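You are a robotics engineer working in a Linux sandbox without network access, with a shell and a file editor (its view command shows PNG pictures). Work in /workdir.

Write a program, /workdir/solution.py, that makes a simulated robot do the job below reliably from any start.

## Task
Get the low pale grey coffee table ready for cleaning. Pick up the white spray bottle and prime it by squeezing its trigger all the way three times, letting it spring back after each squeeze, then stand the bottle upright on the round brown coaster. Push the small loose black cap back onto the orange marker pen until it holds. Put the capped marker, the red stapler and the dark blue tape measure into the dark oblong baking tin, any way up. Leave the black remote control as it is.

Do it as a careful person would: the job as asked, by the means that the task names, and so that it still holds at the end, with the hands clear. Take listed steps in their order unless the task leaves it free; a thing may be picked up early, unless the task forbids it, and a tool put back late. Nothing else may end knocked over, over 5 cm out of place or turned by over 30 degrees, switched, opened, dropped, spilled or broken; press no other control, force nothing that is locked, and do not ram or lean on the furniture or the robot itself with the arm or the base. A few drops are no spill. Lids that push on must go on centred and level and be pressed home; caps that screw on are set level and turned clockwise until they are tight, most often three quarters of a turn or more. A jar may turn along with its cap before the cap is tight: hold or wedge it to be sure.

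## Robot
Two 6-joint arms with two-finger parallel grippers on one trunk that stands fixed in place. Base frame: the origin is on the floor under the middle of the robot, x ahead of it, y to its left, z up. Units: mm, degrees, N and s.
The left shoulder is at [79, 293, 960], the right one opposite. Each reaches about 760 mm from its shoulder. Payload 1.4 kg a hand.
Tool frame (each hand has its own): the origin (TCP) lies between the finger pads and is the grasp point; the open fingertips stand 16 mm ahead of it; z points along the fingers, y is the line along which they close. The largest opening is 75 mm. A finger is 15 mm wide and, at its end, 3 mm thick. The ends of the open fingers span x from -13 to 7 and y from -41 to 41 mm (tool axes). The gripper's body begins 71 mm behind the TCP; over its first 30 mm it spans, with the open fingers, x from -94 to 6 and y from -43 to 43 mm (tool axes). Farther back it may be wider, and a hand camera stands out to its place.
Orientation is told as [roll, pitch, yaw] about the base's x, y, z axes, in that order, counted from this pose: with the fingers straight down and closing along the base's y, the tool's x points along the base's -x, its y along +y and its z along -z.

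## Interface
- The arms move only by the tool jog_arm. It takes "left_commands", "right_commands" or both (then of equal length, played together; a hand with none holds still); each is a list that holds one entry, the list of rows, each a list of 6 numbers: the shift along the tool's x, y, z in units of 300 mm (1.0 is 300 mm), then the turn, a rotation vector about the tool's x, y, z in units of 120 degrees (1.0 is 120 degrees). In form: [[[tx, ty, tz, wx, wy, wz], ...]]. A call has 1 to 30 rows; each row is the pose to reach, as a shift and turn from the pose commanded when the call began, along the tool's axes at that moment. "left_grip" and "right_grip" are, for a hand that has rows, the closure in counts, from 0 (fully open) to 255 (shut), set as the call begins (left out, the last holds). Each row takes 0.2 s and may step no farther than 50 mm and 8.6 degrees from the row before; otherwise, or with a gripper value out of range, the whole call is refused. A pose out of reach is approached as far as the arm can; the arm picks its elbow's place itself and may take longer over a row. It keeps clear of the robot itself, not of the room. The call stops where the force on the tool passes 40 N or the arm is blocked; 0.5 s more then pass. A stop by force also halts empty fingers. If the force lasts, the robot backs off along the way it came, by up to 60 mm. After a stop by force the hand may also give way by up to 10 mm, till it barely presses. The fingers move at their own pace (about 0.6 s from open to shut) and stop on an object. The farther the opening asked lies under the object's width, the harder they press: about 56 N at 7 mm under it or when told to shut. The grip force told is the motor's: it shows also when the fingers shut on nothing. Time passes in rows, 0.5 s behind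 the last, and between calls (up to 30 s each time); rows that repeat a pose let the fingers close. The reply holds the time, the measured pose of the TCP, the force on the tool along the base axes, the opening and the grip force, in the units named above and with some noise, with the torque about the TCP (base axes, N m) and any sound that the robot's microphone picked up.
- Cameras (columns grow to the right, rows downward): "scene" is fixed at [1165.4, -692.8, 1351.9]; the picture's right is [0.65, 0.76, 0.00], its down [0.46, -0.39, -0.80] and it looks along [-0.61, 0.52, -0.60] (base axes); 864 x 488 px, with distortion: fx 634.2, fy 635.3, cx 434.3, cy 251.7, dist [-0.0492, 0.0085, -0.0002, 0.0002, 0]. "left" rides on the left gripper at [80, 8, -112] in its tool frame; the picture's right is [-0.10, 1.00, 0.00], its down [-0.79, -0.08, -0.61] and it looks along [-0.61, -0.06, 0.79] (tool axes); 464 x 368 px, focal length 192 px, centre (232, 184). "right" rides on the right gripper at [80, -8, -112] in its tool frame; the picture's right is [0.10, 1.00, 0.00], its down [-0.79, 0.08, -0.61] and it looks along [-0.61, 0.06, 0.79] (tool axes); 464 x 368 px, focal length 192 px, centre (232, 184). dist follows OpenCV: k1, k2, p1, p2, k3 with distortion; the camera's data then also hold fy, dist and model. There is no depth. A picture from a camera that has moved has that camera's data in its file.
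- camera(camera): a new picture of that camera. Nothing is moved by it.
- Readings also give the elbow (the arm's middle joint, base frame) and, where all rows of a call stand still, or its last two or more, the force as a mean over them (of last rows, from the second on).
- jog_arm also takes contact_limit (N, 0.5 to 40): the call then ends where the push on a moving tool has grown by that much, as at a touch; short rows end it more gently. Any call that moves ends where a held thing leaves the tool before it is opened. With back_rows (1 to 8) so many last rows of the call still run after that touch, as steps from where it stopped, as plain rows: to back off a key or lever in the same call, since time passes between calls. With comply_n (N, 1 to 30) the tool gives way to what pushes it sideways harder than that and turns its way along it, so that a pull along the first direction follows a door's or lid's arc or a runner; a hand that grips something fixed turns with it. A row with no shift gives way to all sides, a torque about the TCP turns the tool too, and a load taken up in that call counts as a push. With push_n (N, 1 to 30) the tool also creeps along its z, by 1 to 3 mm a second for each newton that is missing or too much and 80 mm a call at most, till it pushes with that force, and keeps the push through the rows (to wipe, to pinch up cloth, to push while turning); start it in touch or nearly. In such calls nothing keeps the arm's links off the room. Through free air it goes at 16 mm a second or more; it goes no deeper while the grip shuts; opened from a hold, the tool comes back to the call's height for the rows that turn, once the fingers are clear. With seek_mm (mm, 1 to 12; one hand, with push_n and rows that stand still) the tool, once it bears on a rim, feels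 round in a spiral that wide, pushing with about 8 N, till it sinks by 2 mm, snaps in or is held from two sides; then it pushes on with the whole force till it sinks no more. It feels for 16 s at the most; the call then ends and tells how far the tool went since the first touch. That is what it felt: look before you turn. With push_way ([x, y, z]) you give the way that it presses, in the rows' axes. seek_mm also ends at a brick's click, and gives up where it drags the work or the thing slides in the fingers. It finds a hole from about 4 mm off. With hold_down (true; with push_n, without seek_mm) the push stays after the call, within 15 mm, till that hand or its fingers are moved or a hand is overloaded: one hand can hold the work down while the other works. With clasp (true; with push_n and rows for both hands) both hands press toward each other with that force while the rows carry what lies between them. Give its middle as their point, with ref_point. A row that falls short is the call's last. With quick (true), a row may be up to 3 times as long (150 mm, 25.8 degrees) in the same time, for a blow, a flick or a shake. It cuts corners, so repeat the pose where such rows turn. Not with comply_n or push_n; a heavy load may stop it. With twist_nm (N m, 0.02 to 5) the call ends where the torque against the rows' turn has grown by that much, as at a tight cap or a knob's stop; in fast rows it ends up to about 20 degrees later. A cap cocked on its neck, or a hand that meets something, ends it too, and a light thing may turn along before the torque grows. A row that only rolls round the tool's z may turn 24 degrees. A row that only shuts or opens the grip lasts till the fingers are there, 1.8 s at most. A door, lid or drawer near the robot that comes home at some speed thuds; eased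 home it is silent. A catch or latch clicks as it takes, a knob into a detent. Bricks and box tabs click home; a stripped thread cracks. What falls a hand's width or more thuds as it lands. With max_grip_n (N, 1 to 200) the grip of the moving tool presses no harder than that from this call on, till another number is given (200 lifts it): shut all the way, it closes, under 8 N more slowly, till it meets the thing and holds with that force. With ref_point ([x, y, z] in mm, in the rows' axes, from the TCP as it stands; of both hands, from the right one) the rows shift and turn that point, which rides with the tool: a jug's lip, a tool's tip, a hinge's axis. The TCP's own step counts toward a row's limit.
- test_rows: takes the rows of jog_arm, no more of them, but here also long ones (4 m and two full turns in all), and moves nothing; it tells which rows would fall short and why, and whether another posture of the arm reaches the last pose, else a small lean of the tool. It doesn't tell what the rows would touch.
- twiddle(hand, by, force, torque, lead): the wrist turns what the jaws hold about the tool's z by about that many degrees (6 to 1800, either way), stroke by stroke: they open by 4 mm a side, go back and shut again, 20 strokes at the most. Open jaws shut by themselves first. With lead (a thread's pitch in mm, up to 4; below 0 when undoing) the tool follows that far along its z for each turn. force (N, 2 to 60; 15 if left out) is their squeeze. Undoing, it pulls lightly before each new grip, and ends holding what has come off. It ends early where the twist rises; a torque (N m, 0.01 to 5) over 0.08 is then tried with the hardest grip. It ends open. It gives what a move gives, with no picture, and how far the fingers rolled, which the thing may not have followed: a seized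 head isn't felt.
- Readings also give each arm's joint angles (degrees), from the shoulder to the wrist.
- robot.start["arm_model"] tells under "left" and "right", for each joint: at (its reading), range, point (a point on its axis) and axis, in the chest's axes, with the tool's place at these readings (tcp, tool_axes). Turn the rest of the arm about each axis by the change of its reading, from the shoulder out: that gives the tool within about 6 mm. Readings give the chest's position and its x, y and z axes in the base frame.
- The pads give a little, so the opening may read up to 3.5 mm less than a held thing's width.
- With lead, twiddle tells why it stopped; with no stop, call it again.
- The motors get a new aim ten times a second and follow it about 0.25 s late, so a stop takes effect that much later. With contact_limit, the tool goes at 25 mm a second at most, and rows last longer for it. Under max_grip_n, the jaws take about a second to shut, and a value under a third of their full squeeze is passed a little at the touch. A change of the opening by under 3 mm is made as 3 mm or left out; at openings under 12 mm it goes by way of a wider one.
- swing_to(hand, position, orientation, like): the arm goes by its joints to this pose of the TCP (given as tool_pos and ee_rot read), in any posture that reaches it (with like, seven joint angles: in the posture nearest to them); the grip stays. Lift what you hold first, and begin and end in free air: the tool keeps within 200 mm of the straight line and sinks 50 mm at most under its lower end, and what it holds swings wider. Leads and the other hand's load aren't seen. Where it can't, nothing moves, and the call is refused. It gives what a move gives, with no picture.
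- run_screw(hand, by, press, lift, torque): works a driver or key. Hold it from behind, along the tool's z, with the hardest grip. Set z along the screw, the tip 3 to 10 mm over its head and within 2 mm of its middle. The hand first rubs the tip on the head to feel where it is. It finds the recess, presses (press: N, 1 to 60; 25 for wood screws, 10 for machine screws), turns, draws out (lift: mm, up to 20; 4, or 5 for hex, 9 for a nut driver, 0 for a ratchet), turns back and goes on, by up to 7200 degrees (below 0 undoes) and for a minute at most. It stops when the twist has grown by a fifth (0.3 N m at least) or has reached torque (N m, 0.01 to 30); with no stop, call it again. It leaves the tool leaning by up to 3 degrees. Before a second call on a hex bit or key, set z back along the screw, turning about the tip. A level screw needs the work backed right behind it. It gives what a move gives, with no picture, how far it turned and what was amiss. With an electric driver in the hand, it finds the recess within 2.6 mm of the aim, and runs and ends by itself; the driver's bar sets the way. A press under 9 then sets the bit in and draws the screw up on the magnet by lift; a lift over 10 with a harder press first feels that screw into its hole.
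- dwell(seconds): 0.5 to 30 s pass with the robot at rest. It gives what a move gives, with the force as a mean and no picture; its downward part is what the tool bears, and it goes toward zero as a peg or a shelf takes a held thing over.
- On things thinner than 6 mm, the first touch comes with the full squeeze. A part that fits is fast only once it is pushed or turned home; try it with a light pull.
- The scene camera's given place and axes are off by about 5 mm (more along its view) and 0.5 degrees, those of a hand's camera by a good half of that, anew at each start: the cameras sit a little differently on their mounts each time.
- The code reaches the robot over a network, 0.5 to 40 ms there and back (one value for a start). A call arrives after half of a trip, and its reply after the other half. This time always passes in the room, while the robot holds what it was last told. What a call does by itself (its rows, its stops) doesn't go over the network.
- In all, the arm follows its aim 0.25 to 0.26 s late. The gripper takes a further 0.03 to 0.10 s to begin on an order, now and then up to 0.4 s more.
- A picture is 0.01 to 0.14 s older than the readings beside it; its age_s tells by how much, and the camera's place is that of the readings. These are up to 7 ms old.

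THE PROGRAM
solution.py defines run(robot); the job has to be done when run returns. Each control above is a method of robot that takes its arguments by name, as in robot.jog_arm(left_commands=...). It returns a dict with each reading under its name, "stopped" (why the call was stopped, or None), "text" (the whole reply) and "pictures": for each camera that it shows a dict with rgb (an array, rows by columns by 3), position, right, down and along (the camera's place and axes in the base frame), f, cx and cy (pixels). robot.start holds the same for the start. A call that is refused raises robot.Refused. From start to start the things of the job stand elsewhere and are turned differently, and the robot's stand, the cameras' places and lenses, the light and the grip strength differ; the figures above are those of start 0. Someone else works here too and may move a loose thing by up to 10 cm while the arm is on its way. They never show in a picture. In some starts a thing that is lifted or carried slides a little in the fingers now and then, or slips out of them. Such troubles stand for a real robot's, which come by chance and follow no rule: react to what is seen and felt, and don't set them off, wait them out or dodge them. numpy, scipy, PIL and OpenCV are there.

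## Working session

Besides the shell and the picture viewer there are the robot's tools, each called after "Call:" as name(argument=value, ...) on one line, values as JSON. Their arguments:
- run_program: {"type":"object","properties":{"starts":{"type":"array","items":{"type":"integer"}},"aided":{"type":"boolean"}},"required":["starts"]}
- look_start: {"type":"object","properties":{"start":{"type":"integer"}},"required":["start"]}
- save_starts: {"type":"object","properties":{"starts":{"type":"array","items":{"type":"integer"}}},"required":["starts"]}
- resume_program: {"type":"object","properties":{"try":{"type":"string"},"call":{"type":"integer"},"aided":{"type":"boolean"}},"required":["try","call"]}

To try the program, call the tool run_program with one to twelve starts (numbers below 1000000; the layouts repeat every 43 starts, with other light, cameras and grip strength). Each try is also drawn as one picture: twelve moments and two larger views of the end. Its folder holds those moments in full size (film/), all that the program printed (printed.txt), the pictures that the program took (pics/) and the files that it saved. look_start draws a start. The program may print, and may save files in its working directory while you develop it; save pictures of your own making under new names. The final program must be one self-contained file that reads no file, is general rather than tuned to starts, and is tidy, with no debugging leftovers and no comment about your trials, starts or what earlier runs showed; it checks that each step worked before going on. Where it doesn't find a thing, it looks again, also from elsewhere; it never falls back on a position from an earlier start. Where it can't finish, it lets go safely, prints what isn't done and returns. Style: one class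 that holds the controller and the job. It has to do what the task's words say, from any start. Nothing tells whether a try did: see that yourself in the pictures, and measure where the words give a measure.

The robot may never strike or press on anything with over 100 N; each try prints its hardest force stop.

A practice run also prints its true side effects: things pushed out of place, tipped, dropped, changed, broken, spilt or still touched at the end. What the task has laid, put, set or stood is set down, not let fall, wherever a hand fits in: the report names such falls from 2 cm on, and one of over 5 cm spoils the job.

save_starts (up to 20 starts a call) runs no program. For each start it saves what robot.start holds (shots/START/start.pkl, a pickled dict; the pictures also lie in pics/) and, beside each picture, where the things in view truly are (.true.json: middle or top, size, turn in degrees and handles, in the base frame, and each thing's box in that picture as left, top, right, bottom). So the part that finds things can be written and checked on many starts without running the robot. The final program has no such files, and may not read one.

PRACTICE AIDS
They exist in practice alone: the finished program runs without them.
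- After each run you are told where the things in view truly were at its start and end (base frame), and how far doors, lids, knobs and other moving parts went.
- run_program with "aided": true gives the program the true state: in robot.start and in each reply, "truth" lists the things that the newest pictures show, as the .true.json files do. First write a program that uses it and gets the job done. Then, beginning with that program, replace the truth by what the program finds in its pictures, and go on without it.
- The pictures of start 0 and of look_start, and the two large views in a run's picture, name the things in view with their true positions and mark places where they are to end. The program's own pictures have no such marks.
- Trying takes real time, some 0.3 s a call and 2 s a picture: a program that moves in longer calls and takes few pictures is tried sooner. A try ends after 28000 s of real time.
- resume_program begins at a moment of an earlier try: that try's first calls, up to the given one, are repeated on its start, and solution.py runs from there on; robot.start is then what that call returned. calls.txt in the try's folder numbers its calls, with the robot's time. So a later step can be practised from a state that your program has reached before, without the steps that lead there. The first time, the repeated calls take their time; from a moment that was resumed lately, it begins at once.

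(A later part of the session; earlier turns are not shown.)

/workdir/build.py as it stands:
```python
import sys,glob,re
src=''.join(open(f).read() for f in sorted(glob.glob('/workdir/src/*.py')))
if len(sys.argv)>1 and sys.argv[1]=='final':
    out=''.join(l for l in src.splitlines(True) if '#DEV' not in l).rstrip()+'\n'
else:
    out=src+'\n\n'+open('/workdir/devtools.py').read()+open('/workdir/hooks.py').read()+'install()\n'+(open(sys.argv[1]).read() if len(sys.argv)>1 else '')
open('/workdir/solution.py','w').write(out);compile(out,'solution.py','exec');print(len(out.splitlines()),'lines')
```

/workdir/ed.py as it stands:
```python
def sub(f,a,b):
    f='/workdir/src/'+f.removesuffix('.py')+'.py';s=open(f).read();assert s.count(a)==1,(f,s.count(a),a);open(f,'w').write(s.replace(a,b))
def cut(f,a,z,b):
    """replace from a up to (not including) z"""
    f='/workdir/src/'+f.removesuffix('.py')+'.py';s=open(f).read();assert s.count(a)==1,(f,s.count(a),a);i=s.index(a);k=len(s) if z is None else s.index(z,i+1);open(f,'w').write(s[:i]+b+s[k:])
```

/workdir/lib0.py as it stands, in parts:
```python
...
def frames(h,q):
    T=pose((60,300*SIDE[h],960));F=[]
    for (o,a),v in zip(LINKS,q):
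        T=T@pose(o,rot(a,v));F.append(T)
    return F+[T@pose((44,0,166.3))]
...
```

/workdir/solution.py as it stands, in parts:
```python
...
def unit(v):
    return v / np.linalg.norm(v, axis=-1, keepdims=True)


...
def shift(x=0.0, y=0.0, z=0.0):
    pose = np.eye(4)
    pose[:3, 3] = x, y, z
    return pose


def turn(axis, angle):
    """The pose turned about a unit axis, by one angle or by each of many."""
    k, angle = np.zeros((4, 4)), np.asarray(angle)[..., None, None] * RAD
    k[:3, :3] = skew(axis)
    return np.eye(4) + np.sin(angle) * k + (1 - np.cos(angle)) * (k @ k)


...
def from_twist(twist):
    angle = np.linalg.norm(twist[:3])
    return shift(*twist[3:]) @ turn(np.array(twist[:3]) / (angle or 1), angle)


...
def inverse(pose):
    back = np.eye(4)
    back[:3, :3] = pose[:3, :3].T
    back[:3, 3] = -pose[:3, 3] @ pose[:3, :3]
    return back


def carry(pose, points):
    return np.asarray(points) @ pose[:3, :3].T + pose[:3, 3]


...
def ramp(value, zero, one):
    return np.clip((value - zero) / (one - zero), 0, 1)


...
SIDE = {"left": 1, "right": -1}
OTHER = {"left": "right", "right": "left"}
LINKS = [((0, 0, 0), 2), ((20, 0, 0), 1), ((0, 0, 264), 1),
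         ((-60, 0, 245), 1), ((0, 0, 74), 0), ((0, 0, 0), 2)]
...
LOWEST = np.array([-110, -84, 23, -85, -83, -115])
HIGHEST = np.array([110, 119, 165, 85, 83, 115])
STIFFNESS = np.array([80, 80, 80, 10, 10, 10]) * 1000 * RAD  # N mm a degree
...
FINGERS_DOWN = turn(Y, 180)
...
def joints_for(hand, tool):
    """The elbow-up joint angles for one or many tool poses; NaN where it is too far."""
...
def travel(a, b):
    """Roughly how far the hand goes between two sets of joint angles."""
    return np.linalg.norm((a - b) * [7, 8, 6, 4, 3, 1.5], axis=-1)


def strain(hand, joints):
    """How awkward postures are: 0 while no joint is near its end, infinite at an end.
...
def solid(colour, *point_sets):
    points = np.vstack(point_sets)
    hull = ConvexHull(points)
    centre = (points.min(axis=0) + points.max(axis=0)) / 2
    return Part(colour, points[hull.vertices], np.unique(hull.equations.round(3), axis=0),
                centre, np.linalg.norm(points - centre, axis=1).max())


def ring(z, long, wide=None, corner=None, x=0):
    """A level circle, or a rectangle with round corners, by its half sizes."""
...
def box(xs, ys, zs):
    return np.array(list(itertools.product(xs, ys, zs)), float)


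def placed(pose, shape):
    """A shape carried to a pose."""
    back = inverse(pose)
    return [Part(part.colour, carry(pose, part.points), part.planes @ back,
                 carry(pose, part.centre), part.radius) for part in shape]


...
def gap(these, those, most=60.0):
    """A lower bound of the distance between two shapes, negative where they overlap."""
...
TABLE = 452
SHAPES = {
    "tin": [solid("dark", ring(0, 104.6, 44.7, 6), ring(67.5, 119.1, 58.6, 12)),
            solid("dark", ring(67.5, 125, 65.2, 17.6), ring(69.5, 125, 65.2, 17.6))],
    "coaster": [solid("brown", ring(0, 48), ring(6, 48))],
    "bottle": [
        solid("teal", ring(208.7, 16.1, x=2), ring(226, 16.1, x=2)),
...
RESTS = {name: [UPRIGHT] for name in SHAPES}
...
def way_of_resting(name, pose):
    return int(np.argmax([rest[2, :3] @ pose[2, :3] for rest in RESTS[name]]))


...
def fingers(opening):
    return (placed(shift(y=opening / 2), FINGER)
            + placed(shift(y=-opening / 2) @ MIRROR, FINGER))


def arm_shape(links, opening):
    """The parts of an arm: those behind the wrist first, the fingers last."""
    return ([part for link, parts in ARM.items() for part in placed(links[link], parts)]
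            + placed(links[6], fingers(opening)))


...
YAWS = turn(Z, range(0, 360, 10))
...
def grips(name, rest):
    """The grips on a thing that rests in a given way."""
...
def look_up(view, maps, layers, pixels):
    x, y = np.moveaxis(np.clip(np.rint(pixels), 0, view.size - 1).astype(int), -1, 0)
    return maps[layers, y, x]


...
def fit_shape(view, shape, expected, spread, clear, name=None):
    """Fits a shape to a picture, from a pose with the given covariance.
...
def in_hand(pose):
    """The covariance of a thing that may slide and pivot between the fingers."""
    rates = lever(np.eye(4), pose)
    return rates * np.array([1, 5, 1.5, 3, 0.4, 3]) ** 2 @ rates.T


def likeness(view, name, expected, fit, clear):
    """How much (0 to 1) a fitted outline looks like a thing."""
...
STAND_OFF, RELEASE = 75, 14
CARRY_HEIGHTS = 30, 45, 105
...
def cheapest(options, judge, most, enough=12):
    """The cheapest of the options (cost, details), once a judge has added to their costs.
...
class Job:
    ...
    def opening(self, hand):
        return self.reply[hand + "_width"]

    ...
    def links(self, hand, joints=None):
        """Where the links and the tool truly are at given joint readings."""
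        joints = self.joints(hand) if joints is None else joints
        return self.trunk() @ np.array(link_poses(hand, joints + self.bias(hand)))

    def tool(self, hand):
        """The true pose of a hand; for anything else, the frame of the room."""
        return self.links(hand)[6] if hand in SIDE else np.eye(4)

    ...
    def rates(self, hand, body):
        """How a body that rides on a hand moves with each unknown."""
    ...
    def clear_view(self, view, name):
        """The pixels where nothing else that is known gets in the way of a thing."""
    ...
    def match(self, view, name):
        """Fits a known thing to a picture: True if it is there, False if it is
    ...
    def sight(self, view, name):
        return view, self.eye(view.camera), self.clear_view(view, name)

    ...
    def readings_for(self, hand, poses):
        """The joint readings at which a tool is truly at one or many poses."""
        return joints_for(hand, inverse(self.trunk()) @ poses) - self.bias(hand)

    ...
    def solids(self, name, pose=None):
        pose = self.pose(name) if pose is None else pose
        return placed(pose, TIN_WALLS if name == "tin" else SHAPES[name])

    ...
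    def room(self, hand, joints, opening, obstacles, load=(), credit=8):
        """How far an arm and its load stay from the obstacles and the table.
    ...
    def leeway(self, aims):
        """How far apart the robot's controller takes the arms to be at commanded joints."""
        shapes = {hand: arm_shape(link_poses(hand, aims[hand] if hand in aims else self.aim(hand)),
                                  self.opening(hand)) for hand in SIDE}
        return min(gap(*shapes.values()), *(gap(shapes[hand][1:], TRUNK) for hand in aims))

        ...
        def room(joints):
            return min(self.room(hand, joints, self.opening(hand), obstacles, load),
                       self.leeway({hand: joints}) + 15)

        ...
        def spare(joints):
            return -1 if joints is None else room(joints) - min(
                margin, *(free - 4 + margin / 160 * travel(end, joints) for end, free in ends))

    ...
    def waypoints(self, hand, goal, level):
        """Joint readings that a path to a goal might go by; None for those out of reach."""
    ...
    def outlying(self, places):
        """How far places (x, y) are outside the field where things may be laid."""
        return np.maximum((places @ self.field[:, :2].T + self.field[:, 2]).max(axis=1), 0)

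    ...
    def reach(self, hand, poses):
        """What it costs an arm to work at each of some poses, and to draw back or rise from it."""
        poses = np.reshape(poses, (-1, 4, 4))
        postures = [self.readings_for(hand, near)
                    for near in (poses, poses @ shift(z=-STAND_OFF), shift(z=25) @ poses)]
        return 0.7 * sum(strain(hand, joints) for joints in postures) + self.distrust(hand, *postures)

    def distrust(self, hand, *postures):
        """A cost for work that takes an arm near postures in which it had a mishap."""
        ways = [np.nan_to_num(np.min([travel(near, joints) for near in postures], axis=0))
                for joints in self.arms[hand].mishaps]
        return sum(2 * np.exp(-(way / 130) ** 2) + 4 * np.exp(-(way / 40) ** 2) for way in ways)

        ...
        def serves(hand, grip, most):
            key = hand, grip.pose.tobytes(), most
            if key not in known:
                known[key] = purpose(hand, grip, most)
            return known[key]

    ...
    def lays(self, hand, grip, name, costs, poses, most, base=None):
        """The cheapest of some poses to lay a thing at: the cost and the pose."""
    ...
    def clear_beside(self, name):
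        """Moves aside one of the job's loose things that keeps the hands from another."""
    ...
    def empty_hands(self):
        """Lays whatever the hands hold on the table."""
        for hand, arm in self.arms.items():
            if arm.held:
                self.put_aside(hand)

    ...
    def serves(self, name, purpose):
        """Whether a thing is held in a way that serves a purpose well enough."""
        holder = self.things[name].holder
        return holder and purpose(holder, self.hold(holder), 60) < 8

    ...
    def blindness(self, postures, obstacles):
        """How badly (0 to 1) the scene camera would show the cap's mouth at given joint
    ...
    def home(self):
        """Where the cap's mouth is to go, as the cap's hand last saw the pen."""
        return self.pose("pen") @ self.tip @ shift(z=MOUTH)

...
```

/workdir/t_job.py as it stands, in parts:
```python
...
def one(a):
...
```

View /workdir/v/o.jpg

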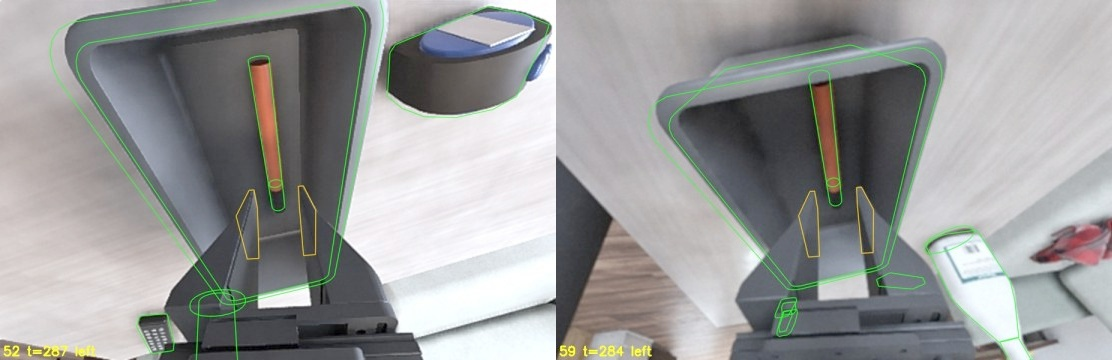

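```bash
cd /workdir && cat > e8.py <<'E'
from ed import *
S=sub
S('b_arm','''    return np.array([np.sum(np.cross(point - link[..., :3, 3], force) * link[..., :3, axis], axis=-1)
                     for link, (_, axis) in zip(links, LINKS)]).T / STIFFNESS
''','''    torques = [np.sum(np.cross(point - link[..., :3, 3], force) * link[..., :3, axis], axis=-1)
               for link, (_, axis) in zip(links, LINKS)]
    return np.array(torques).T / STIFFNESS
''')
S('b_arm','''    return np.maximum([0.14, 0.27, -0.14, -0.2, 0.27, 0.2] + out * np.array([0, 0.47, 0.37, 0.36, 0, 0]), 0.05)
''','''    growth = np.array([0, 0.47, 0.37, 0.36, 0, 0])
    return np.maximum([0.14, 0.27, -0.14, -0.2, 0.27, 0.2] + out * growth, 0.05)
''')
S('b_arm','''HIGHEST - joints), elbow[..., None]], axis=-1)''','''HIGHEST - joints), elbow[..., None]],
                           axis=-1)''')
S('cc_grips','''shift(z=-4) for yaw in''','''shift(z=-4)
           for yaw in''')
S('cc_grips',''' * corner[1], 2) for nudge''',''' * corner[1], 2)
                  for nudge''')
S('cc_grips','''shift(*place) @ pose) for cost''','''shift(*place) @ pose)
                  for cost''')
S('d_vision','''@ spread / 50, rates.T @ moved / 50)''','''@ spread / 50,
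                                     rates.T @ moved / 50)''')
S('d_vision','''    scores = (np.clip(inner[tuple(peaks.T)][:, None] - colour[round_it], -0.5, 1) * share).sum(axis=1)
''','''    contrast = np.clip(inner[tuple(peaks.T)][:, None] - colour[round_it], -0.5, 1)
    scores = (contrast * share).sum(axis=1)
''')
S('d_vision','''            score, pose = likeness(view, name, back @ pose, fit, clear), pose @ from_twist(fit.twist)
''','''            score = likeness(view, name, back @ pose, fit, clear)
            pose = pose @ from_twist(fit.twist)
''')
S('e_belief','''            keep, slot = np.exp(-went / 80) * (1 - 0.08 * ramp(went, 0.3, 2)), self.slot[hand, "slack"]
''','''            keep = np.exp(-went / 80) * (1 - 0.08 * ramp(went, 0.3, 2))
            slot = self.slot[hand, "slack"]
''')
S('e_belief','''reply["text"].splitlines() if line''','''reply["text"].splitlines()
                              if line''')
S('e_belief','''Turns the pen end for end if its outline has fitted the last pictures plainly better so.''','''Turns the pen end for end if it has fitted the last pictures plainly better so.''')
S('e_belief','''        fit, flipped = (fit_shape(view, SHAPES["pen"], pose, np.diag([1.0, 1, 0, 1, 1, 6]), clear, "pen")
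''','''        spread = np.diag([1.0, 1, 0, 1, 1, 6])
        fit, flipped = (fit_shape(view, SHAPES["pen"], pose, spread, clear, "pen")
''')
S('f_motion','''        return joints if np.all((LOWEST - excess <= joints) & (joints <= HIGHEST + excess)) else None
''','''        in_range = (LOWEST - excess <= joints) & (joints <= HIGHEST + excess)
        return joints if in_range.all() else None
''')
S('f_motion','''its path", joints_for(hand, poses[-1]))''','''its path",
                                  joints_for(hand, poses[-1]))''')
S('f_motion','''        arm, aims = self.arms[hand], []
        middle = carry(self.things[arm.held].pose, 80 * Z * (arm.held == "bottle")) if arm.held else 0 * Z
''','''        arm, aims, middle = self.arms[hand], [], 0 * Z
        if arm.held:
            middle = carry(self.things[arm.held].pose, 80 * Z * (arm.held == "bottle"))
''')
S('f_motion','''        stops = [start, goal] + [stop for stop in self.waypoints(hand, goal, level) if spare(stop) > 0]
''','''        stops = [start, goal]
        stops += [stop for stop in self.waypoints(hand, goal, level) if spare(stop) > 0]
''')
S('f_motion','''        heights = (tools @ self.things["bottle"].pose)[:, 2, 3] - TABLE if level else np.zeros(len(stops))
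''','''        heights = np.zeros(len(stops))
        if level:
            heights = (tools @ self.things["bottle"].pose)[:, 2, 3] - TABLE
''')
S('f_motion','''                length = travel(stops[i], stop) * max(1, (heights[i] + heights[j]) / 2 / CARRY_HEIGHTS[0])
''','''                height = (heights[i] + heights[j]) / 2
                length = travel(stops[i], stop) * max(1, height / CARRY_HEIGHTS[0])
''')
S('f_motion','''np.array([start, goal]))[6] for way in (40, 90, 160)
                 for pose''','''np.array([start, goal]))[6]
                 for way in (40, 90, 160) for pose''')
S('f_motion','''        ways = [(22, True), (14, True)] * (arm.held == "bottle") + [(28, False), (20, False), (10, False)]
''','''        ways = [(22, True), (14, True)] if arm.held == "bottle" else []
        ways += [(28, False), (20, False), (10, False)]
''')
S('f_motion','''        angles = Rotation.from_matrix((arm.command @ FINGERS_DOWN)[:3, :3]).as_euler("xyz", degrees=True)
''','''        rotation = Rotation.from_matrix((arm.command @ FINGERS_DOWN)[:3, :3])
        angles = rotation.as_euler("xyz", degrees=True)
''')
S('f_motion','''Takes an arm out of the other's way to given joint readings. A load stays over the table.''','''Takes an arm, with any load over the table, out of the other's way to a goal.''')
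S('f_motion','''range(-480, 481, 40), (TABLE + 110, TABLE + 190, TABLE + 290))''','''range(-480, 481, 40), TABLE + np.array([110, 190, 290]))''')
S('f_motion','''            parts = arm_shape(self.links(hand, joints), 14) + placed(self.links(hand, joints)[6], load)
            free = gap(parts, swept, margin) >= margin and self.room(hand, joints, 14, obstacles, load) > 35
            return 0 if free else np.inf

        cost, joints = cheapest([(cost + travel(self.joints(hand), joints) / 300, joints)
                                 for cost, joints in zip(costs, postures) if cost < np.inf], judge, 1000, 1)[:2]
''','''            links = self.links(hand, joints)
            free = (gap(arm_shape(links, 14) + placed(links[6], load), swept, margin) >= margin
                    and self.room(hand, joints, 14, obstacles, load) > 35)
            return 0 if free else np.inf

        options = [(cost + travel(self.joints(hand), joints) / 300, joints)
                   for cost, joints in zip(costs, postures) if cost < np.inf]
        cost, joints = cheapest(options, judge, 1000, 1)[:2]
''')
S('f_motion','''max_grip_n=force, **{hand''','''max_grip_n=force,
                  **{hand''')
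S('f_motion','''            usable = look_up(view, self.clear_view(view, "tin")[None], 0, pixels) & (seen[..., 2] > 40)
''','''            clear = self.clear_view(view, "tin")
            usable = look_up(view, clear[None], 0, pixels) & (seen[..., 2] > 40)
''')
S('f_motion','''        self.field = ConvexHull([*bare[:, :2], *(self.pose(name)[:2, 3] for name in self.things)]).equations
''','''        places = [self.pose(name)[:2, 3] for name in self.things]
        self.field = ConvexHull([*bare[:, :2], *places]).equations
''')
S('f_motion','''self.things.items() if thing.sightings > 1}''','''self.things.items()
                               if thing.sightings > 1}''')
S('g_handling','''        return 0.7 * sum(strain(hand, joints) for joints in postures) + self.distrust(hand, *postures)
''','''        strains = sum(strain(hand, joints) for joints in postures)
        return 0.7 * strains + self.distrust(hand, *postures)
''')
S('g_handling','''                swept = [] if np.allclose(grip.pose, grip.entry) else self.solids(name, inverse(grip.pose))
''','''                straight = np.allclose(grip.pose, grip.entry)
                swept = [] if straight else self.solids(name, inverse(grip.pose))
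''')
S('g_handling','''                return cost + serves(hand, grip, 20) - serves(hand, grip, 0) if cost < np.inf else cost
''','''                if cost == np.inf:
                    return cost
                return cost + serves(hand, grip, 20) - serves(hand, grip, 0)
''')
S('g_handling','''            return cheapest([(cost + grip.cost + serves(hand, grip, 0), hand, grip)
                             for hand, arm in self.arms.items() if arm.held in (None, name)
                             for cost, grip in zip(self.reach(hand, pose @ entries), grips(name, rest))
                             if cost < np.inf and (grip.firm or purpose is any_grip)], judge, most)
''','''            options = [(cost + grip.cost + serves(hand, grip, 0), hand, grip)
                       for hand, arm in self.arms.items() if arm.held in (None, name)
                       for cost, grip in zip(self.reach(hand, pose @ entries), grips(name, rest))
                       if cost < np.inf and (grip.firm or purpose is any_grip)]
            return cheapest(options, judge, most)
''')
S('g_handling','''        poses = [shift(*place) @ turn(Z, yaw) @ RESTS[name][rest]
                 for place in grid for yaw in range(0, 1 if (name, rest) == ("cap", 0) else 360, 20)]
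''','''        yaws = [0] if (name, rest) == ("cap", 0) else range(0, 360, 20)
        poses = [shift(*place) @ turn(Z, yaw) @ RESTS[name][rest] for place in grid for yaw in yaws]
''')
S('g_handling','''            if self.things[other].lost and (other == name or (near and self.troubles.count(missing) < 2)):
''','''            matters = other == name or (near and self.troubles.count(missing) < 2)
            if self.things[other].lost and matters:
''')
S('g_handling','''            sights, pads = [self.sight(view, name) for view in views], fingers(self.opening(hand) - 8)
''','''            sights = [self.sight(view, name) for view in views]
            pads = fingers(self.opening(hand) - 8)
''')
S('g_handling','''in_hand(held), sights) for held in guesses]''','''in_hand(held), sights)
                     for held in guesses]''')
S('g_handling','''        arm.held, arm.width, arm.rest = name, self.opening(hand), way_of_resting(name, self.pose(name))
''','''        arm.held, arm.width = name, self.opening(hand)
        arm.rest = way_of_resting(name, self.pose(name))
''')
S('g_handling','''Sets a held thing down at a pose, which is given in the axes of a base if there is one.''','''Sets a held thing down at a pose, given in the axes of a base if there is one.''')
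S('g_handling','''arm.width + RELEASE, "coaster" if base == "coaster" else name)''','''arm.width + RELEASE, base if base == "coaster" else name)''')
S('g_handling','''*SIDE, "coaster" if base == "coaster" else name)''','''*SIDE, base if base == "coaster" else name)''')
S('g_handling','''Shifts a thing on the table: to where a hand can take it for a purpose, or else nearer.''','''Shifts a thing on the table: to where it can be taken for a purpose, or else nearer.''')
S('g_handling','''                return self.empty_hands() if any(arm.held for arm in self.arms.values()) else self.clear_beside(name)
''','''                busy = any(arm.held for arm in self.arms.values())
                return self.empty_hands() if busy else self.clear_beside(name)
''')
S('h_bottle','''        return self.lays(hand, grip, "bottle", 0, self.pose("coaster") @ shift(z=6) @ YAWS, most, "coaster")
''','''        poses = self.pose("coaster") @ shift(z=6) @ YAWS
        return self.lays(hand, grip, "bottle", 0, poses, most, "coaster")
''')
S('h_bottle','''        foot, load, options = shift(*pose[:2, 3], TABLE), self.solids("bottle", inverse(grip.pose)), []
''','''        foot, load = shift(*pose[:2, 3], TABLE), self.solids("bottle", inverse(grip.pose))
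        options = []
''')
S('h_bottle','''            poses[:, :3, 3] += np.outer(lifts / 90, drag * ahead) + np.outer(ramp(lifts, 70, 90), 12 * Z)
''','''            poses[:, :3, 3] += np.outer(lifts / 90, drag * ahead)
            poses[:, 2, 3] += 12 * ramp(lifts, 70, 90)
''')
S('h_bottle','''            return max(0 if self.room(hand, path[i], grip.width, obstacles, load if i > 8 else (), 16) > 3
                       else np.inf for i in range(3, 19, 3))
''','''            room = min(self.room(hand, path[i], grip.width, obstacles, load if i > 8 else (), 16)
                       for i in range(3, 19, 3))
            return 0 if room > 3 else np.inf
''')
S('h_bottle','''        places = [place for place in box(range(330, 640, 30), range(-210, 211, 30), (TABLE + 30, TABLE + 60, TABLE + 105))
                  if gap([solid(None, ring(0, 56) + place, ring(270, 56) + place)], obstacles) > 25]
''','''        places = box(range(330, 640, 30), range(-210, 211, 30), TABLE + np.array([30, 60, 105]))
        places = [place for place in places
                  if gap([solid(None, ring(0, 56) + place, ring(270, 56) + place)], obstacles) > 25]
''')
S('h_bottle','''        costs = {hand: costs + self.outlying(poses[:, :2, 3]) / 40 + self.reach(OTHER[hand], poses @ pinches)
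                 for hand in SIDE}
''','''        costs += self.outlying(poses[:, :2, 3]) / 40
        costs = {hand: costs + self.reach(OTHER[hand], poses @ pinches) for hand in SIDE}
''')
S('h_bottle','''            return cheapest([(sums[i], poses[some[i]], pinches[some[i]])
                             for i in np.argsort(sums)[:1 + 8 * most]], judge, 8 * most, most // 5 + 1)
''','''            options = [(sums[i], poses[some[i]], pinches[some[i]])
                       for i in np.argsort(sums)[:1 + 8 * most]]
            return cheapest(options, judge, 8 * most, most // 5 + 1)
''')
S('i_cap','''                    return 1.5 * ramp(out, 35, 8) if out > 8 and place < -5 and forward > -0.55 else np.inf
''','''                    stands_out = out > 8 and place < -5 and forward > -0.55
                    return 1.5 * ramp(out, 35, 8) if stands_out else np.inf
''')
S('i_cap','''        across = np.linalg.norm(np.cross(unit(np.cross(mouth[:3, 2], mouth[:3, 3] - eye)), tool[:3, 1]))
''','''        sideways = unit(np.cross(mouth[:3, 2], mouth[:3, 3] - eye))
        across = np.linalg.norm(np.cross(sideways, tool[:3, 1]))
''')
S('i_cap','''For each frame at the cap's mouth: a cost; joints there, drawn back, and their give.''','''For each frame of the cap's mouth: a cost; joints there, drawn back, their give.''')
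S('i_cap','''            joints, drawn = (self.readings_for(hand, (frames[:, None] @ shift(z=z) @ tools).reshape(-1, 4, 4))
                             for z in (middle, middle + 60 * (sign < 0)))
''','''            joints, drawn = (
                self.readings_for(hand, (frames[:, None] @ shift(z=z) @ tools).reshape(-1, 4, 4))
                for z in (middle, middle + 60 * (sign < 0)))
''')
S('i_cap','''            cost = 1.5 * self.blindness({hand: (side[0] + side[1]) / 2 for hand, side in sides.items()},
                                        obstacles)
''','''            halfway = {hand: (side[0] + side[1]) / 2 for hand, side in sides.items()}
            cost = 1.5 * self.blindness(halfway, obstacles)
''')
S('i_cap','''                if self.leeway({hand: side[0] + force * side[2] for hand, side in sides.items()}) < 8:
''','''                aims = {hand: side[0] + force * side[2] for hand, side in sides.items()}
                if self.leeway(aims) < 8:
''')
S('i_cap','''for way in home[:3, :3].T]) for arm, sign''','''for way in home[:3, :3].T])
                 for arm, sign''')
S('i_cap','''np.outer(push, Z), np.outer(lean, np.cross(Z, way)))''','''np.outer(push, Z),
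                               np.outer(lean, np.cross(Z, way)))''')
S('i_cap','''            # Pictures tell least along the view of the cap's hand, so new tries aim off that way.
            self.tip = self.tip @ shift(*miss * np.cross(Z, (inverse(self.home()) @ self.tool(other))[:3, 1]))
''','''            # Pictures tell least along the view of the cap's hand, so a retry aims off that way.
            unsure = np.cross(Z, (inverse(self.home()) @ self.tool(other))[:3, 1])
            self.tip = self.tip @ shift(*miss * unsure)
''')
S('j_tin','''        return lambda hand, grip, most: self.lays(hand, grip, name, costs[free], poses[free], most, "tin")
''','''        costs, poses = costs[free], poses[free]
        return lambda hand, grip, most: self.lays(hand, grip, name, costs, poses, most, "tin")
''')
S('j_tin','''The mirror image of the slots that the hands serve best; None if a thing can't go there.''','''The mirror image of the slots that suits the hands; None if a thing can't go there.''')
S('j_tin','''for other in names] for corner in corners])''','''for other in names]
                          for corner in corners])''')
S('k_job','''Finds out anew where things are. One that is sought in vain is not sought again unless needed.''','''Finds out anew where things are, but for those already sought in vain.''')
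E
python e8.py; for f in src/*.py; do awk -v f=$f 'length>100 && !/#DEV/ {print f":"FNR": "$0}' $f; done; python build.py final && python - <<'E'
import re
L=open('/workdir/solution.py').read().split('\n')
for i,l in enumerate(L):
    if re.match(r'(def |class |@)',l) and not L[i-1].startswith('@') and (L[i-1] or L[i-2]): print('blank',i+1,l)
    if re.match(r'    (def |# )',l) and L[i-1] and not L[i-1].strip().startswith(('#','"""','def','return','for','if')) and l.startswith('    def'): print('meth',i+1,l)
    if l.startswith('#') and L[i-1] and not L[i-1].startswith('#'): print('cmt',i+1,l)
    if re.match(r'    # [A-Z]',l) and L[i-1] and not L[i-1].strip().startswith('#'): print('cmt',i+1,l)
    if not l and i>1 and not L[i-1] and not L[i-2]: print('3blank',i+1)
E
python build.py; (OMP_NUM_THREADS=1 timeout 280 python t_job.py 5 0 3 7 11 20 25 2>&1 | tail -12 | cut -c1-200)
```

```text
2352 lines
cmt 324 # The tin's foot fades into its shadow, so only the edge of its mouth is fitted.
cmt 409 # A stapler on its side is taken at the hinge, where the fingers can't work it.
cmt 416 # The ways to come in: how far askew, how far leaning to a side, the spare
cmt 496 # Pictures: the outlines of the shapes are laid on colour maps and fitted to edges.
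cmt 614     # Shading on the pen is stronger than its outline, except in hue.
cmt 808 # For each base: from how high a thing is set down on it, and from how high without a check.
cmt 1504     # Planning. A purpose is a function that tells what it costs to do a step with
cmt 1808     # The bottle: one hand holds its head, the other pinches trigger and collar.
cmt 2207     # The tin.
2461 lines
 0  32s botL penR capL staR tapL   
 3  69s botR penL penR capL staL staR tapR   
 7  23s botL penR capL staR tapL   
11  56s botR penR penL capR marL staR tapL   
20  34s botR penR penL capR marR staR tapR   
25  26s botR penR capL staR tapL   
```

```bash
cd /workdir && python - <<'E'
import glob
fs=sorted(glob.glob('src/*.py'))
for f,g in zip(fs,fs[1:]+[None]):
    s=open(f).read().strip('\n')+'\n'
    if g:
        nxt=open(g).read().lstrip('\n')
        s+='\n' if nxt.startswith('    ') else '\n\n'
    open(f,'w').write(s)
E
sed -i '1i # What is known of the room and the robot, and how far it is trusted.\n' src/e_belief.py
python build.py final; grep -n -B3 -A1 "^# Pictures\|^# What is known\|    # Planning\|    # The bottle\|    # The tin\|    # The job\|^# A grip has\|^# Shapes\|^# The arms" solution.py | cut -c1-90; python build.py
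```

```text
2358 lines
117-    return np.clip((value - zero) / (one - zero), 0, 1)
118-
119-
120:# The arms. Joints: base yaw, shoulder, elbow and wrist pitch, wrist yaw, roll.
121-
--
209-    return np.where(spare > 2, costs, np.inf).sum(axis=-1)
210-
211-
212:# Shapes are lists of convex parts. A standing thing has its origin under its
213-# middle; the pen and the cap have theirs in the middle, with z toward the tip.
--
389-            + placed(links[6], fingers(opening)))
390-
391-
392:# A grip has a tool's pose in a thing's axes, as it holds and as it comes in. If
393-# it comes in askew, the closing fingers turn the thing. One that isn't firm only
--
496-    return tuple(map(np.array, zip(*found)))
497-
498-
499:# Pictures: the outlines of the shapes are laid on colour maps and fitted to edges.
500-
--
799-    return max(found, key=lambda entry: entry[0])
800-
801-
802:# What is known of the room and the robot, and how far it is trusted.
803-
--
1507-            if name not in self.things or self.things[name].lost:
1508-                self.find(name)
1509-
1510:    # Planning. A purpose is a function that tells what it costs to do a step with
1511-    # a hand and a grip, after checking so many ways of doing it against the
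--
1812-            self.take(name, *self.ready(name, purpose))
1813-        return self.things[name].holder
1814-
1815:    # The bottle: one hand holds its head, the other pinches trigger and collar.
1816-
--
2211-        self.loosen("marker")
2212-        self.look(other)
2213-
2214:    # The tin.
2215-
--
2276-        self.packed[name] = inverse(self.pose("tin")) @ self.pose(name)
2277-        del self.things[name]
2278-
2279:    # The job.
2280-
2467 lines
```

Call:
run_program(starts=[54,46,48,50,51,57,58,59,60,61,62,63])

```text
start 54: the program ran to its end; ended at 477 s after 437 calls; force stops 0; side effects: none; picture: runs/038_start54/film.png
truly, at the start (base frame, mm): spray bottle middle [572.0, 9.0, 587.0], turned 64.0 degrees; spray bottle trigger middle [556.0, -24.0, 677.0], turned to -0.0 degrees (shut 0.0, open 20.0); coaster middle [600.0, -134.0, 455.0], turned -1.0 degrees; marker pen middle [348.0, -151.0, 459.0], turned 108.0 degrees; loaf tin middle [301.0, 12.0, 487.0], turned 169.0 degrees; stapler middle [313.0, -308.0, 468.0], turned -5.0 degrees; tape measure middle [397.0, 210.0, 485.0], turned 90.0 degrees; coffee table middle [416.0, 150.0, 225.0], turned 0.0 degrees; stapler arm middle [314.0, -308.0, 493.0], turned to -0.0 degrees (shut 0.0, open 9.0); marker cap middle [231.0, -100.0, 467.0], turned 0.0 degrees; remote control middle [606.0, -300.0, 461.0], turned 60.0 degrees
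truly, at the end (base frame, mm): spray bottle middle [599.0, -129.0, 593.0], turned -7.0 degrees; spray bottle trigger middle [563.0, -124.0, 683.0], turned to -0.0 degrees (shut 0.0, open 20.0); coaster middle [600.0, -134.0, 455.0], turned -1.0 degrees; marker pen middle [269.0, -7.0, 463.0], turned 79.0 degrees; loaf tin middle [301.0, 13.0, 487.0], turned 169.0 degrees; stapler middle [275.0, 27.0, 472.0], turned -11.0 degrees; tape measure middle [376.0, -9.0, 489.0], turned 80.0 degrees
truly, parts that move: spray bottle trigger turns from 0 (shut) to 20 (open) degrees: -0 at the start, -0 to 20 on the way, -0 at the end; stapler arm turns from 0 (shut) to 9 (open) degrees: -0 at the start, -0 to -0 on the way, -0 at the end
Mishaps: the pen doesn't show in front of the cap; the stapler slipped from the fingers
The job is done.

start 46: the program ran to its end; ended at 543 s after 459 calls; force stops 0; side effects: none; picture: runs/038_start46/film.png
truly, at the start (base frame, mm): spray bottle middle [262.0, -67.0, 587.0], turned 24.0 degrees; spray bottle trigger middle [228.0, -82.0, 677.0], turned to -0.0 degrees (shut 0.0, open 20.0); coaster middle [315.0, 50.0, 455.0], turned -173.0 degrees; marker pen middle [479.0, 101.0, 459.0], turned -73.0 degrees; loaf tin middle [526.0, -116.0, 487.0], turned -84.0 degrees; stapler middle [647.0, 227.0, 468.0], turned -102.0 degrees; tape measure middle [403.0, -305.0, 485.0], turned 81.0 degrees; coffee table middle [411.0, -200.0, 225.0], turned 180.0 degrees; marker cap middle [596.0, 50.0, 467.0], turned 180.0 degrees; remote control middle [221.0, 250.0, 461.0], turned -120.0 degrees; stapler arm middle [647.0, 225.0, 493.0], turned to -0.0 degrees (shut 0.0, open 9.0)
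truly, at the end (base frame, mm): spray bottle middle [324.0, 43.0, 593.0], turned -1.0 degrees; spray bottle trigger middle [287.0, 44.0, 683.0], turned to -0.0 degrees (shut 0.0, open 20.0); coaster middle [314.0, 50.0, 455.0], turned -173.0 degrees; marker pen middle [543.0, -128.0, 463.0], turned 4.0 degrees; loaf tin middle [524.0, -117.0, 487.0], turned -84.0 degrees; stapler middle [516.0, -146.0, 472.0], turned 93.0 degrees; tape measure middle [518.0, -33.0, 489.0], turned 9.0 degrees
truly, parts that move: spray bottle trigger turns from 0 (shut) to 20 (open) degrees: -0 at the start, -0 to 20 on the way, -0 at the end; stapler arm turns from 0 (shut) to 9 (open) degrees: -0 at the start, -0 to -0 on the way, -0 at the end
Mishaps: the bottle isn't on the middle of the coaster; the bottle slipped from the fingers; the pen has been moved; a pose is out of reach
The job is done.

start 48: the program ran to its end; ended at 433 s after 376 calls; force stops 0; side effects: none; picture: runs/038_start48/film.png
truly, at the start (base frame, mm): spray bottle middle [520.0, -4.0, 587.0], turned -70.0 degrees; spray bottle trigger middle [508.0, 31.0, 677.0], turned to -0.0 degrees (shut 0.0, open 20.0); coaster middle [511.0, -157.0, 455.0], turned -49.0 degrees; marker pen middle [348.0, -151.0, 459.0], turned 107.0 degrees; loaf tin middle [318.0, 40.0, 487.0], turned -91.0 degrees; stapler middle [279.0, -274.0, 468.0], turned 96.0 degrees; tape measure middle [325.0, 207.0, 485.0], turned 161.0 degrees; stapler arm middle [279.0, -273.0, 493.0], turned to -0.0 degrees (shut 0.0, open 9.0); remote control middle [606.0, -300.0, 461.0], turned 60.0 degrees; coffee table middle [416.0, 150.0, 225.0], turned 0.0 degrees; marker cap middle [231.0, -100.0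, 467.0], turned 0.0 degrees
truly, at the end (base frame, mm): spray bottle middle [511.0, -160.0, 593.0], turned -59.0 degrees; spray bottle trigger middle [491.0, -129.0, 683.0], turned to -0.0 degrees (shut 0.0, open 20.0); coaster middle [511.0, -157.0, 455.0], turned -49.0 degrees; loaf tin middle [321.0, 44.0, 487.0], turned -91.0 degrees; stapler middle [333.0, 18.0, 472.0], turned -90.0 degrees; tape measure middle [313.0, 114.0, 489.0], turned 178.0 degrees
truly, parts that move: spray bottle trigger turns from 0 (shut) to 20 (open) degrees: -0 at the start, -0 to 20 on the way, -0 at the end; stapler arm turns from 0 (shut) to 9 (open) degrees: -0 at the start, -0 to 0.5 on the way, -0 at the end
Mishaps: the hand has no room
The job is done.

start 50: the program ran to its end; ended at 349 s after 293 calls; force stops 0; side effects: none; picture: runs/038_start50/film.png
truly, at the start (base frame, mm): spray bottle middle [646.0, 237.0, 587.0], turned -16.0 degrees; spray bottle trigger middle [610.0, 247.0, 677.0], turned to -0.0 degrees (shut 0.0, open 20.0); coaster middle [658.0, 10.0, 455.0], turned -165.0 degrees; marker pen middle [441.0, -51.0, 459.0], turned 107.0 degrees; loaf tin middle [423.0, 123.0, 487.0], turned 16.0 degrees; stapler middle [285.0, -254.0, 468.0], turned 134.0 degrees; tape measure middle [481.0, 317.0, 485.0], turned 42.0 degrees; marker cap middle [324.0, 0.0, 467.0], turned 0.0 degrees; coffee table middle [509.0, 250.0, 225.0], turned 0.0 degrees; stapler arm middle [284.0, -253.0, 493.0], turned to -0.0 degrees (shut 0.0, open 9.0)
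truly, at the end (base frame, mm): spray bottle middle [656.0, 7.0, 593.0], turned -36.0 degrees; spray bottle trigger middle [627.0, 28.0, 683.0], turned to -0.0 degrees (shut 0.0, open 20.0); coaster middle [658.0, 10.0, 455.0], turned -165.0 degrees; marker pen middle [387.0, 130.0, 463.0], turned 104.0 degrees; loaf tin middle [423.0, 123.0, 487.0], turned 16.0 degrees; stapler middle [402.0, 102.0, 472.0], turned -163.0 degrees; tape measure middle [496.0, 141.0, 489.0], turned -74.0 degrees
truly, parts that move: spray bottle trigger turns from 0 (shut) to 20 (open) degrees: -0 at the start, -0 to 20 on the way, -0 at the end; stapler arm turns from 0 (shut) to 9 (open) degrees: -0 at the start, -0 to -0 on the way, -0 at the end
The job is done.

start 51: the program ran to its end; ended at 331 s after 284 calls; force stops 0; side effects: none; picture: runs/038_start51/film.png
truly, at the start (base frame, mm): spray bottle middle [653.0, 146.0, 587.0], turned -34.0 degrees; spray bottle trigger middle [623.0, 167.0, 677.0], turned to -0.0 degrees (shut 0.0, open 20.0); coaster middle [654.0, -38.0, 455.0], turned 98.0 degrees; marker pen middle [387.0, -76.0, 459.0], turned 108.0 degrees; loaf tin middle [352.0, 84.0, 487.0], turned -179.0 degrees; stapler middle [350.0, -280.0, 468.0], turned -76.0 degrees; tape measure middle [435.0, 299.0, 485.0], turned -13.0 degrees; coffee table middle [455.0, 225.0, 225.0], turned 0.0 degrees; stapler arm middle [350.0, -281.0, 493.0], turned to -0.0 degrees (shut 0.0, open 9.0); marker cap middle [270.0, -25.0, 467.0], turned 0.0 degrees; remote control middle [645.0, -225.0, 461.0], turned 60.0 degrees
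truly, at the end (base frame, mm): spray bottle middle [648.0, -36.0, 593.0], turned -51.0 degrees; spray bottle trigger middle [624.0, -8.0, 683.0], turned to -0.0 degrees (shut 0.0, open 20.0); coaster middle [654.0, -38.0, 455.0], turned 97.0 degrees; marker pen middle [323.0, 104.0, 463.0], turned 94.0 degrees; loaf tin middle [352.0, 84.0, 487.0], turned -179.0 degrees; stapler middle [328.0, 69.0, 472.0], turned 2.0 degrees; tape measure middle [429.0, 80.0, 489.0], turned -87.0 degrees
truly, parts that move: spray bottle trigger turns from 0 (shut) to 20 (open) degrees: -0 at the start, -0 to 20 on the way, -0 at the end; stapler arm turns from 0 (shut) to 9 (open) degrees: -0 at the start, -0 to -0 on the way, -0 at the end
The job is done.

start 57: the program ran to its end; ended at 585 s after 528 calls; force stops 0; side effects: none; picture: runs/038_start57/film.png
truly, at the start (base frame, mm): spray bottle middle [652.0, -66.0, 587.0], turned -41.0 degrees; spray bottle trigger middle [624.0, -43.0, 677.0], turned to -0.0 degrees (shut 0.0, open 20.0); coaster middle [626.0, -243.0, 455.0], turned -93.0 degrees; marker pen middle [437.0, -234.0, 459.0], turned 107.0 degrees; loaf tin middle [380.0, -63.0, 487.0], turned 0.0 degrees; stapler middle [370.0, -499.0, 468.0], turned 90.0 degrees; tape measure middle [369.0, 68.0, 485.0], turned -83.0 degrees; stapler arm middle [370.0, -498.0, 493.0], turned to -0.0 degrees (shut 0.0, open 9.0); marker cap middle [320.0, -183.0, 467.0], turned 0.0 degrees; remote control middle [695.0, -383.0, 461.0], turned 60.0 degrees
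truly, at the end (base frame, mm): spray bottle middle [627.0, -240.0, 593.0], turned 3.0 degrees; spray bottle trigger middle [591.0, -242.0, 683.0], turned to -0.0 degrees (shut 0.0, open 20.0); coaster middle [626.0, -243.0, 455.0], turned -93.0 degrees; marker pen middle [316.0, 108.0, 459.0], turned 150.0 degrees; loaf tin middle [377.0, -74.0, 487.0], turned -2.0 degrees; stapler middle [404.0, -79.0, 472.0], turned -179.0 degrees; tape measure middle [302.0, -67.0, 489.0], turned -91.0 degrees
truly, parts that move: spray bottle trigger turns from 0 (shut) to 20 (open) degrees: -0 at the start, -0 to 20 on the way, -0 at the end; stapler arm turns from 0 (shut) to 9 (open) degrees: -0 at the start, -0 to -0 on the way, -0 at the end
Mishaps: the pen has been moved; the tin has moved
Not done: put the marker in the tin

start 58: the program ran to its end; ended at 378 s after 323 calls; force stops 0; side effects: none; picture: runs/038_start58/film.png
truly, at the start (base frame, mm): spray bottle middle [586.0, 78.0, 587.0], turned 141.0 degrees; spray bottle trigger middle [614.0, 55.0, 677.0], turned to -0.0 degrees (shut 0.0, open 20.0); coaster middle [550.0, -85.0, 455.0], turned 57.0 degrees; marker pen middle [397.0, -101.0, 459.0], turned 107.0 degrees; loaf tin middle [355.0, 138.0, 487.0], turned 153.0 degrees; stapler middle [371.0, -247.0, 468.0], turned 56.0 degrees; tape measure middle [354.0, 313.0, 485.0], turned 179.0 degrees; stapler arm middle [372.0, -246.0, 493.0], turned to -0.0 degrees (shut 0.0, open 9.0); coffee table middle [465.0, 200.0, 225.0], turned 0.0 degrees; marker cap middle [280.0, -50.0, 467.0], turned 0.0 degrees
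truly, at the end (base frame, mm): spray bottle middle [554.0, -86.0, 593.0], turned 144.0 degrees; spray bottle trigger middle [584.0, -107.0, 683.0], turned to -0.0 degrees (shut 0.0, open 20.0); coaster middle [550.0, -85.0, 455.0], turned 57.0 degrees; marker pen middle [341.0, 160.0, 463.0], turned 63.0 degrees; loaf tin middle [356.0, 137.0, 487.0], turned 153.0 degrees; stapler middle [328.0, 135.0, 472.0], turned -26.0 degrees; tape measure middle [427.0, 97.0, 489.0], turned -118.0 degrees
truly, parts that move: spray bottle trigger turns from 0 (shut) to 20 (open) degrees: -0 at the start, -0 to 20 on the way, -0 at the end; stapler arm turns from 0 (shut) to 9 (open) degrees: -0 at the start, -0 to -0 on the way, -0 at the end
The job is done.

start 59: the program ran to its end; ended at 333 s after 273 calls; force stops 0; side effects: none; picture: runs/038_start59/film.png
truly, at the start (base frame, mm): spray bottle middle [588.0, 238.0, 587.0], turned 73.0 degrees; spray bottle trigger middle [578.0, 203.0, 677.0], turned to -0.0 degrees (shut 0.0, open 20.0); coaster middle [599.0, -46.0, 455.0], turned -69.0 degrees; marker pen middle [437.0, -66.0, 459.0], turned 107.0 degrees; loaf tin middle [380.0, 105.0, 487.0], turned 0.0 degrees; stapler middle [387.0, -278.0, 468.0], turned 134.0 degrees; tape measure middle [359.0, 243.0, 485.0], turned -84.0 degrees; coffee table middle [505.0, 235.0, 225.0], turned 0.0 degrees; stapler arm middle [386.0, -277.0, 493.0], turned to -0.0 degrees (shut 0.0, open 9.0); marker cap middle [320.0, -15.0, 467.0], turned 0.0 degrees
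truly, at the end (base frame, mm): spray bottle middle [592.0, -54.0, 593.0], turned -50.0 degrees; spray bottle trigger middle [568.0, -26.0, 683.0], turned to -0.0 degrees (shut 0.0, open 20.0); coaster middle [599.0, -46.0, 455.0], turned -69.0 degrees; marker pen middle [351.0, 136.0, 463.0], turned 92.0 degrees; loaf tin middle [380.0, 105.0, 487.0], turned 0.0 degrees; stapler middle [356.0, 95.0, 472.0], turned -180.0 degrees; tape measure middle [455.0, 102.0, 489.0], turned -90.0 degrees
truly, parts that move: spray bottle trigger turns from 0 (shut) to 20 (open) degrees: -0 at the start, -0 to 20 on the way, -0 at the end; stapler arm turns from 0 (shut) to 9 (open) degrees: -0 at the start, -0 to -0 on the way, -0 at the end
The job is done.

start 60: the program ran to its end; ended at 335 s after 306 calls; force stops 0; side effects: none; picture: runs/038_start60/film.png
truly, at the start (base frame, mm): spray bottle middle [653.0, 64.0, 587.0], turned -174.0 degrees; spray bottle trigger middle [690.0, 68.0, 677.0], turned to -0.0 degrees (shut 0.0, open 20.0); coaster middle [729.0, -156.0, 455.0], turned -101.0 degrees; marker pen middle [538.0, -151.0, 459.0], turned 107.0 degrees; loaf tin middle [429.0, 8.0, 487.0], turned -180.0 degrees; stapler middle [562.0, -287.0, 468.0], turned -176.0 degrees; tape measure middle [377.0, 124.0, 485.0], turned 164.0 degrees; stapler arm middle [561.0, -287.0, 493.0], turned to -0.0 degrees (shut 0.0, open 9.0); marker cap middle [421.0, -100.0, 467.0], turned 0.0 degrees; coffee table middle [606.0, 150.0, 225.0], turned 0.0 degrees
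truly, at the end (base frame, mm): spray bottle middle [731.0, -158.0, 593.0], turned 166.0 degrees; spray bottle trigger middle [767.0, -167.0, 683.0], turned to -0.0 degrees (shut 0.0, open 20.0); coaster middle [729.0, -156.0, 455.0], turned -101.0 degrees; loaf tin middle [430.0, 7.0, 487.0], turned -179.0 degrees; stapler middle [456.0, -6.0, 472.0], turned -179.0 degrees; tape measure middle [348.0, -4.0, 489.0], turned 93.0 degrees
truly, parts that move: spray bottle trigger turns from 0 (shut) to 20 (open) degrees: -0 at the start, -0 to 20 on the way, -0 at the end; stapler arm turns from 0 (shut) to 9 (open) degrees: -0 at the start, -0 to 0.1 on the way, -0 at the end
Mishaps: the stapler slipped from the fingers
The job is done.

start 61: the program ran to its end; ended at 407 s after 339 calls; force stops 0; side effects: none; picture: runs/038_start61/film.png
truly, at the start (base frame, mm): spray bottle middle [631.0, 178.0, 587.0], turned 25.0 degrees; spray bottle trigger middle [597.0, 163.0, 677.0], turned to -0.0 degrees (shut 0.0, open 20.0); coaster middle [653.0, -64.0, 455.0], turned 9.0 degrees; marker pen middle [487.0, -46.0, 459.0], turned 107.0 degrees; loaf tin middle [469.0, 231.0, 487.0], turned 92.0 degrees; stapler middle [335.0, -158.0, 468.0], turned -3.0 degrees; tape measure middle [350.0, 311.0, 485.0], turned -41.0 degrees; stapler arm middle [336.0, -158.0, 493.0], turned to -0.0 degrees (shut 0.0, open 9.0); marker cap middle [370.0, 5.0, 467.0], turned 0.0 degrees; coffee table middle [555.0, 255.0, 225.0], turned 0.0 degrees
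truly, at the end (base frame, mm): spray bottle middle [655.0, -64.0, 593.0], turned -39.0 degrees; spray bottle trigger middle [626.0, -41.0, 683.0], turned to -0.0 degrees (shut 0.0, open 20.0); coaster middle [653.0, -64.0, 455.0], turned 9.0 degrees; loaf tin middle [469.0, 231.0, 487.0], turned 91.0 degrees; stapler middle [460.0, 201.0, 472.0], turned -88.0 degrees; tape measure middle [477.0, 306.0, 489.0], turned 1.0 degrees
truly, parts that move: spray bottle trigger turns from 0 (shut) to 20 (open) degrees: -0 at the start, -0 to 20 on the way, -0 at the end; stapler arm turns from 0 (shut) to 9 (open) degrees: -0 at the start, -0 to -0 on the way, -0 at the end
The job is done.

start 62: the program ran to its end; ended at 317 s after 277 calls; force stops 0; side effects: none; picture: runs/038_start62/film.png
truly, at the start (base frame, mm): spray bottle middle [564.0, 148.0, 587.0], turned -141.0 degrees; spray bottle trigger middle [593.0, 170.0, 677.0], turned to -0.0 degrees (shut 0.0, open 20.0); coaster middle [629.0, -45.0, 455.0], turned 54.0 degrees; marker pen middle [437.0, -99.0, 459.0], turned 107.0 degrees; loaf tin middle [329.0, 80.0, 487.0], turned -167.0 degrees; stapler middle [323.0, -326.0, 468.0], turned -110.0 degrees; tape measure middle [311.0, 232.0, 485.0], turned -44.0 degrees; stapler arm middle [323.0, -327.0, 493.0], turned to -0.0 degrees (shut 0.0, open 9.0); marker cap middle [320.0, -48.0, 467.0], turned 0.0 degrees
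truly, at the end (base frame, mm): spray bottle middle [634.0, -44.0, 593.0], turned 153.0 degrees; spray bottle trigger middle [667.0, -61.0, 683.0], turned to -0.0 degrees (shut 0.0, open 20.0); coaster middle [629.0, -45.0, 455.0], turned 54.0 degrees; marker pen middle [297.0, 89.0, 463.0], turned 103.0 degrees; loaf tin middle [329.0, 80.0, 487.0], turned -167.0 degrees; stapler middle [308.0, 60.0, 472.0], turned -165.0 degrees; tape measure middle [403.0, 94.0, 489.0], turned -76.0 degrees
truly, parts that move: spray bottle trigger turns from 0 (shut) to 20 (open) degrees: -0 at the start, -0 to 20 on the way, -0 at the end; stapler arm turns from 0 (shut) to 9 (open) degrees: -0 at the start, -0 to -0 on the way, -0 at the end
The job is done.

start 63: the program ran to its end; ended at 423 s after 357 calls; force stops 0; side effects: none; picture: runs/038_start63/film.png
truly, at the start (base frame, mm): spray bottle middle [662.0, -115.0, 587.0], turned 42.0 degrees; spray bottle trigger middle [635.0, -139.0, 677.0], turned to -0.0 degrees (shut 0.0, open 20.0); coaster middle [673.0, -264.0, 455.0], turned 158.0 degrees; marker pen middle [437.0, -324.0, 459.0], turned 107.0 degrees; loaf tin middle [376.0, -161.0, 487.0], turned 168.0 degrees; stapler middle [281.0, -441.0, 468.0], turned 124.0 degrees; tape measure middle [430.0, -38.0, 485.0], turned 172.0 degrees; stapler arm middle [280.0, -440.0, 493.0], turned to -0.0 degrees (shut 0.0, open 9.0); marker cap middle [320.0, -273.0, 467.0], turned 0.0 degrees
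truly, at the end (base frame, mm): spray bottle middle [673.0, -263.0, 593.0], turned 1.0 degrees; spray bottle trigger middle [637.0, -263.0, 683.0], turned to -0.0 degrees (shut 0.0, open 20.0); coaster middle [673.0, -264.0, 455.0], turned 158.0 degrees; marker pen middle [362.0, -145.0, 463.0], turned -102.0 degrees; loaf tin middle [376.0, -161.0, 487.0], turned 168.0 degrees; stapler middle [351.0, -172.0, 472.0], turned 170.0 degrees; tape measure middle [455.0, -179.0, 489.0], turned -101.0 degrees
truly, parts that move: spray bottle trigger turns from 0 (shut) to 20 (open) degrees: -0 at the start, -0 to 20 on the way, -0 at the end; stapler arm turns from 0 (shut) to 9 (open) degrees: -0 at the start, -0 to 0.5 on the way, -0 at the end
Mishaps: the arm can't follow its path
The job is done.
```

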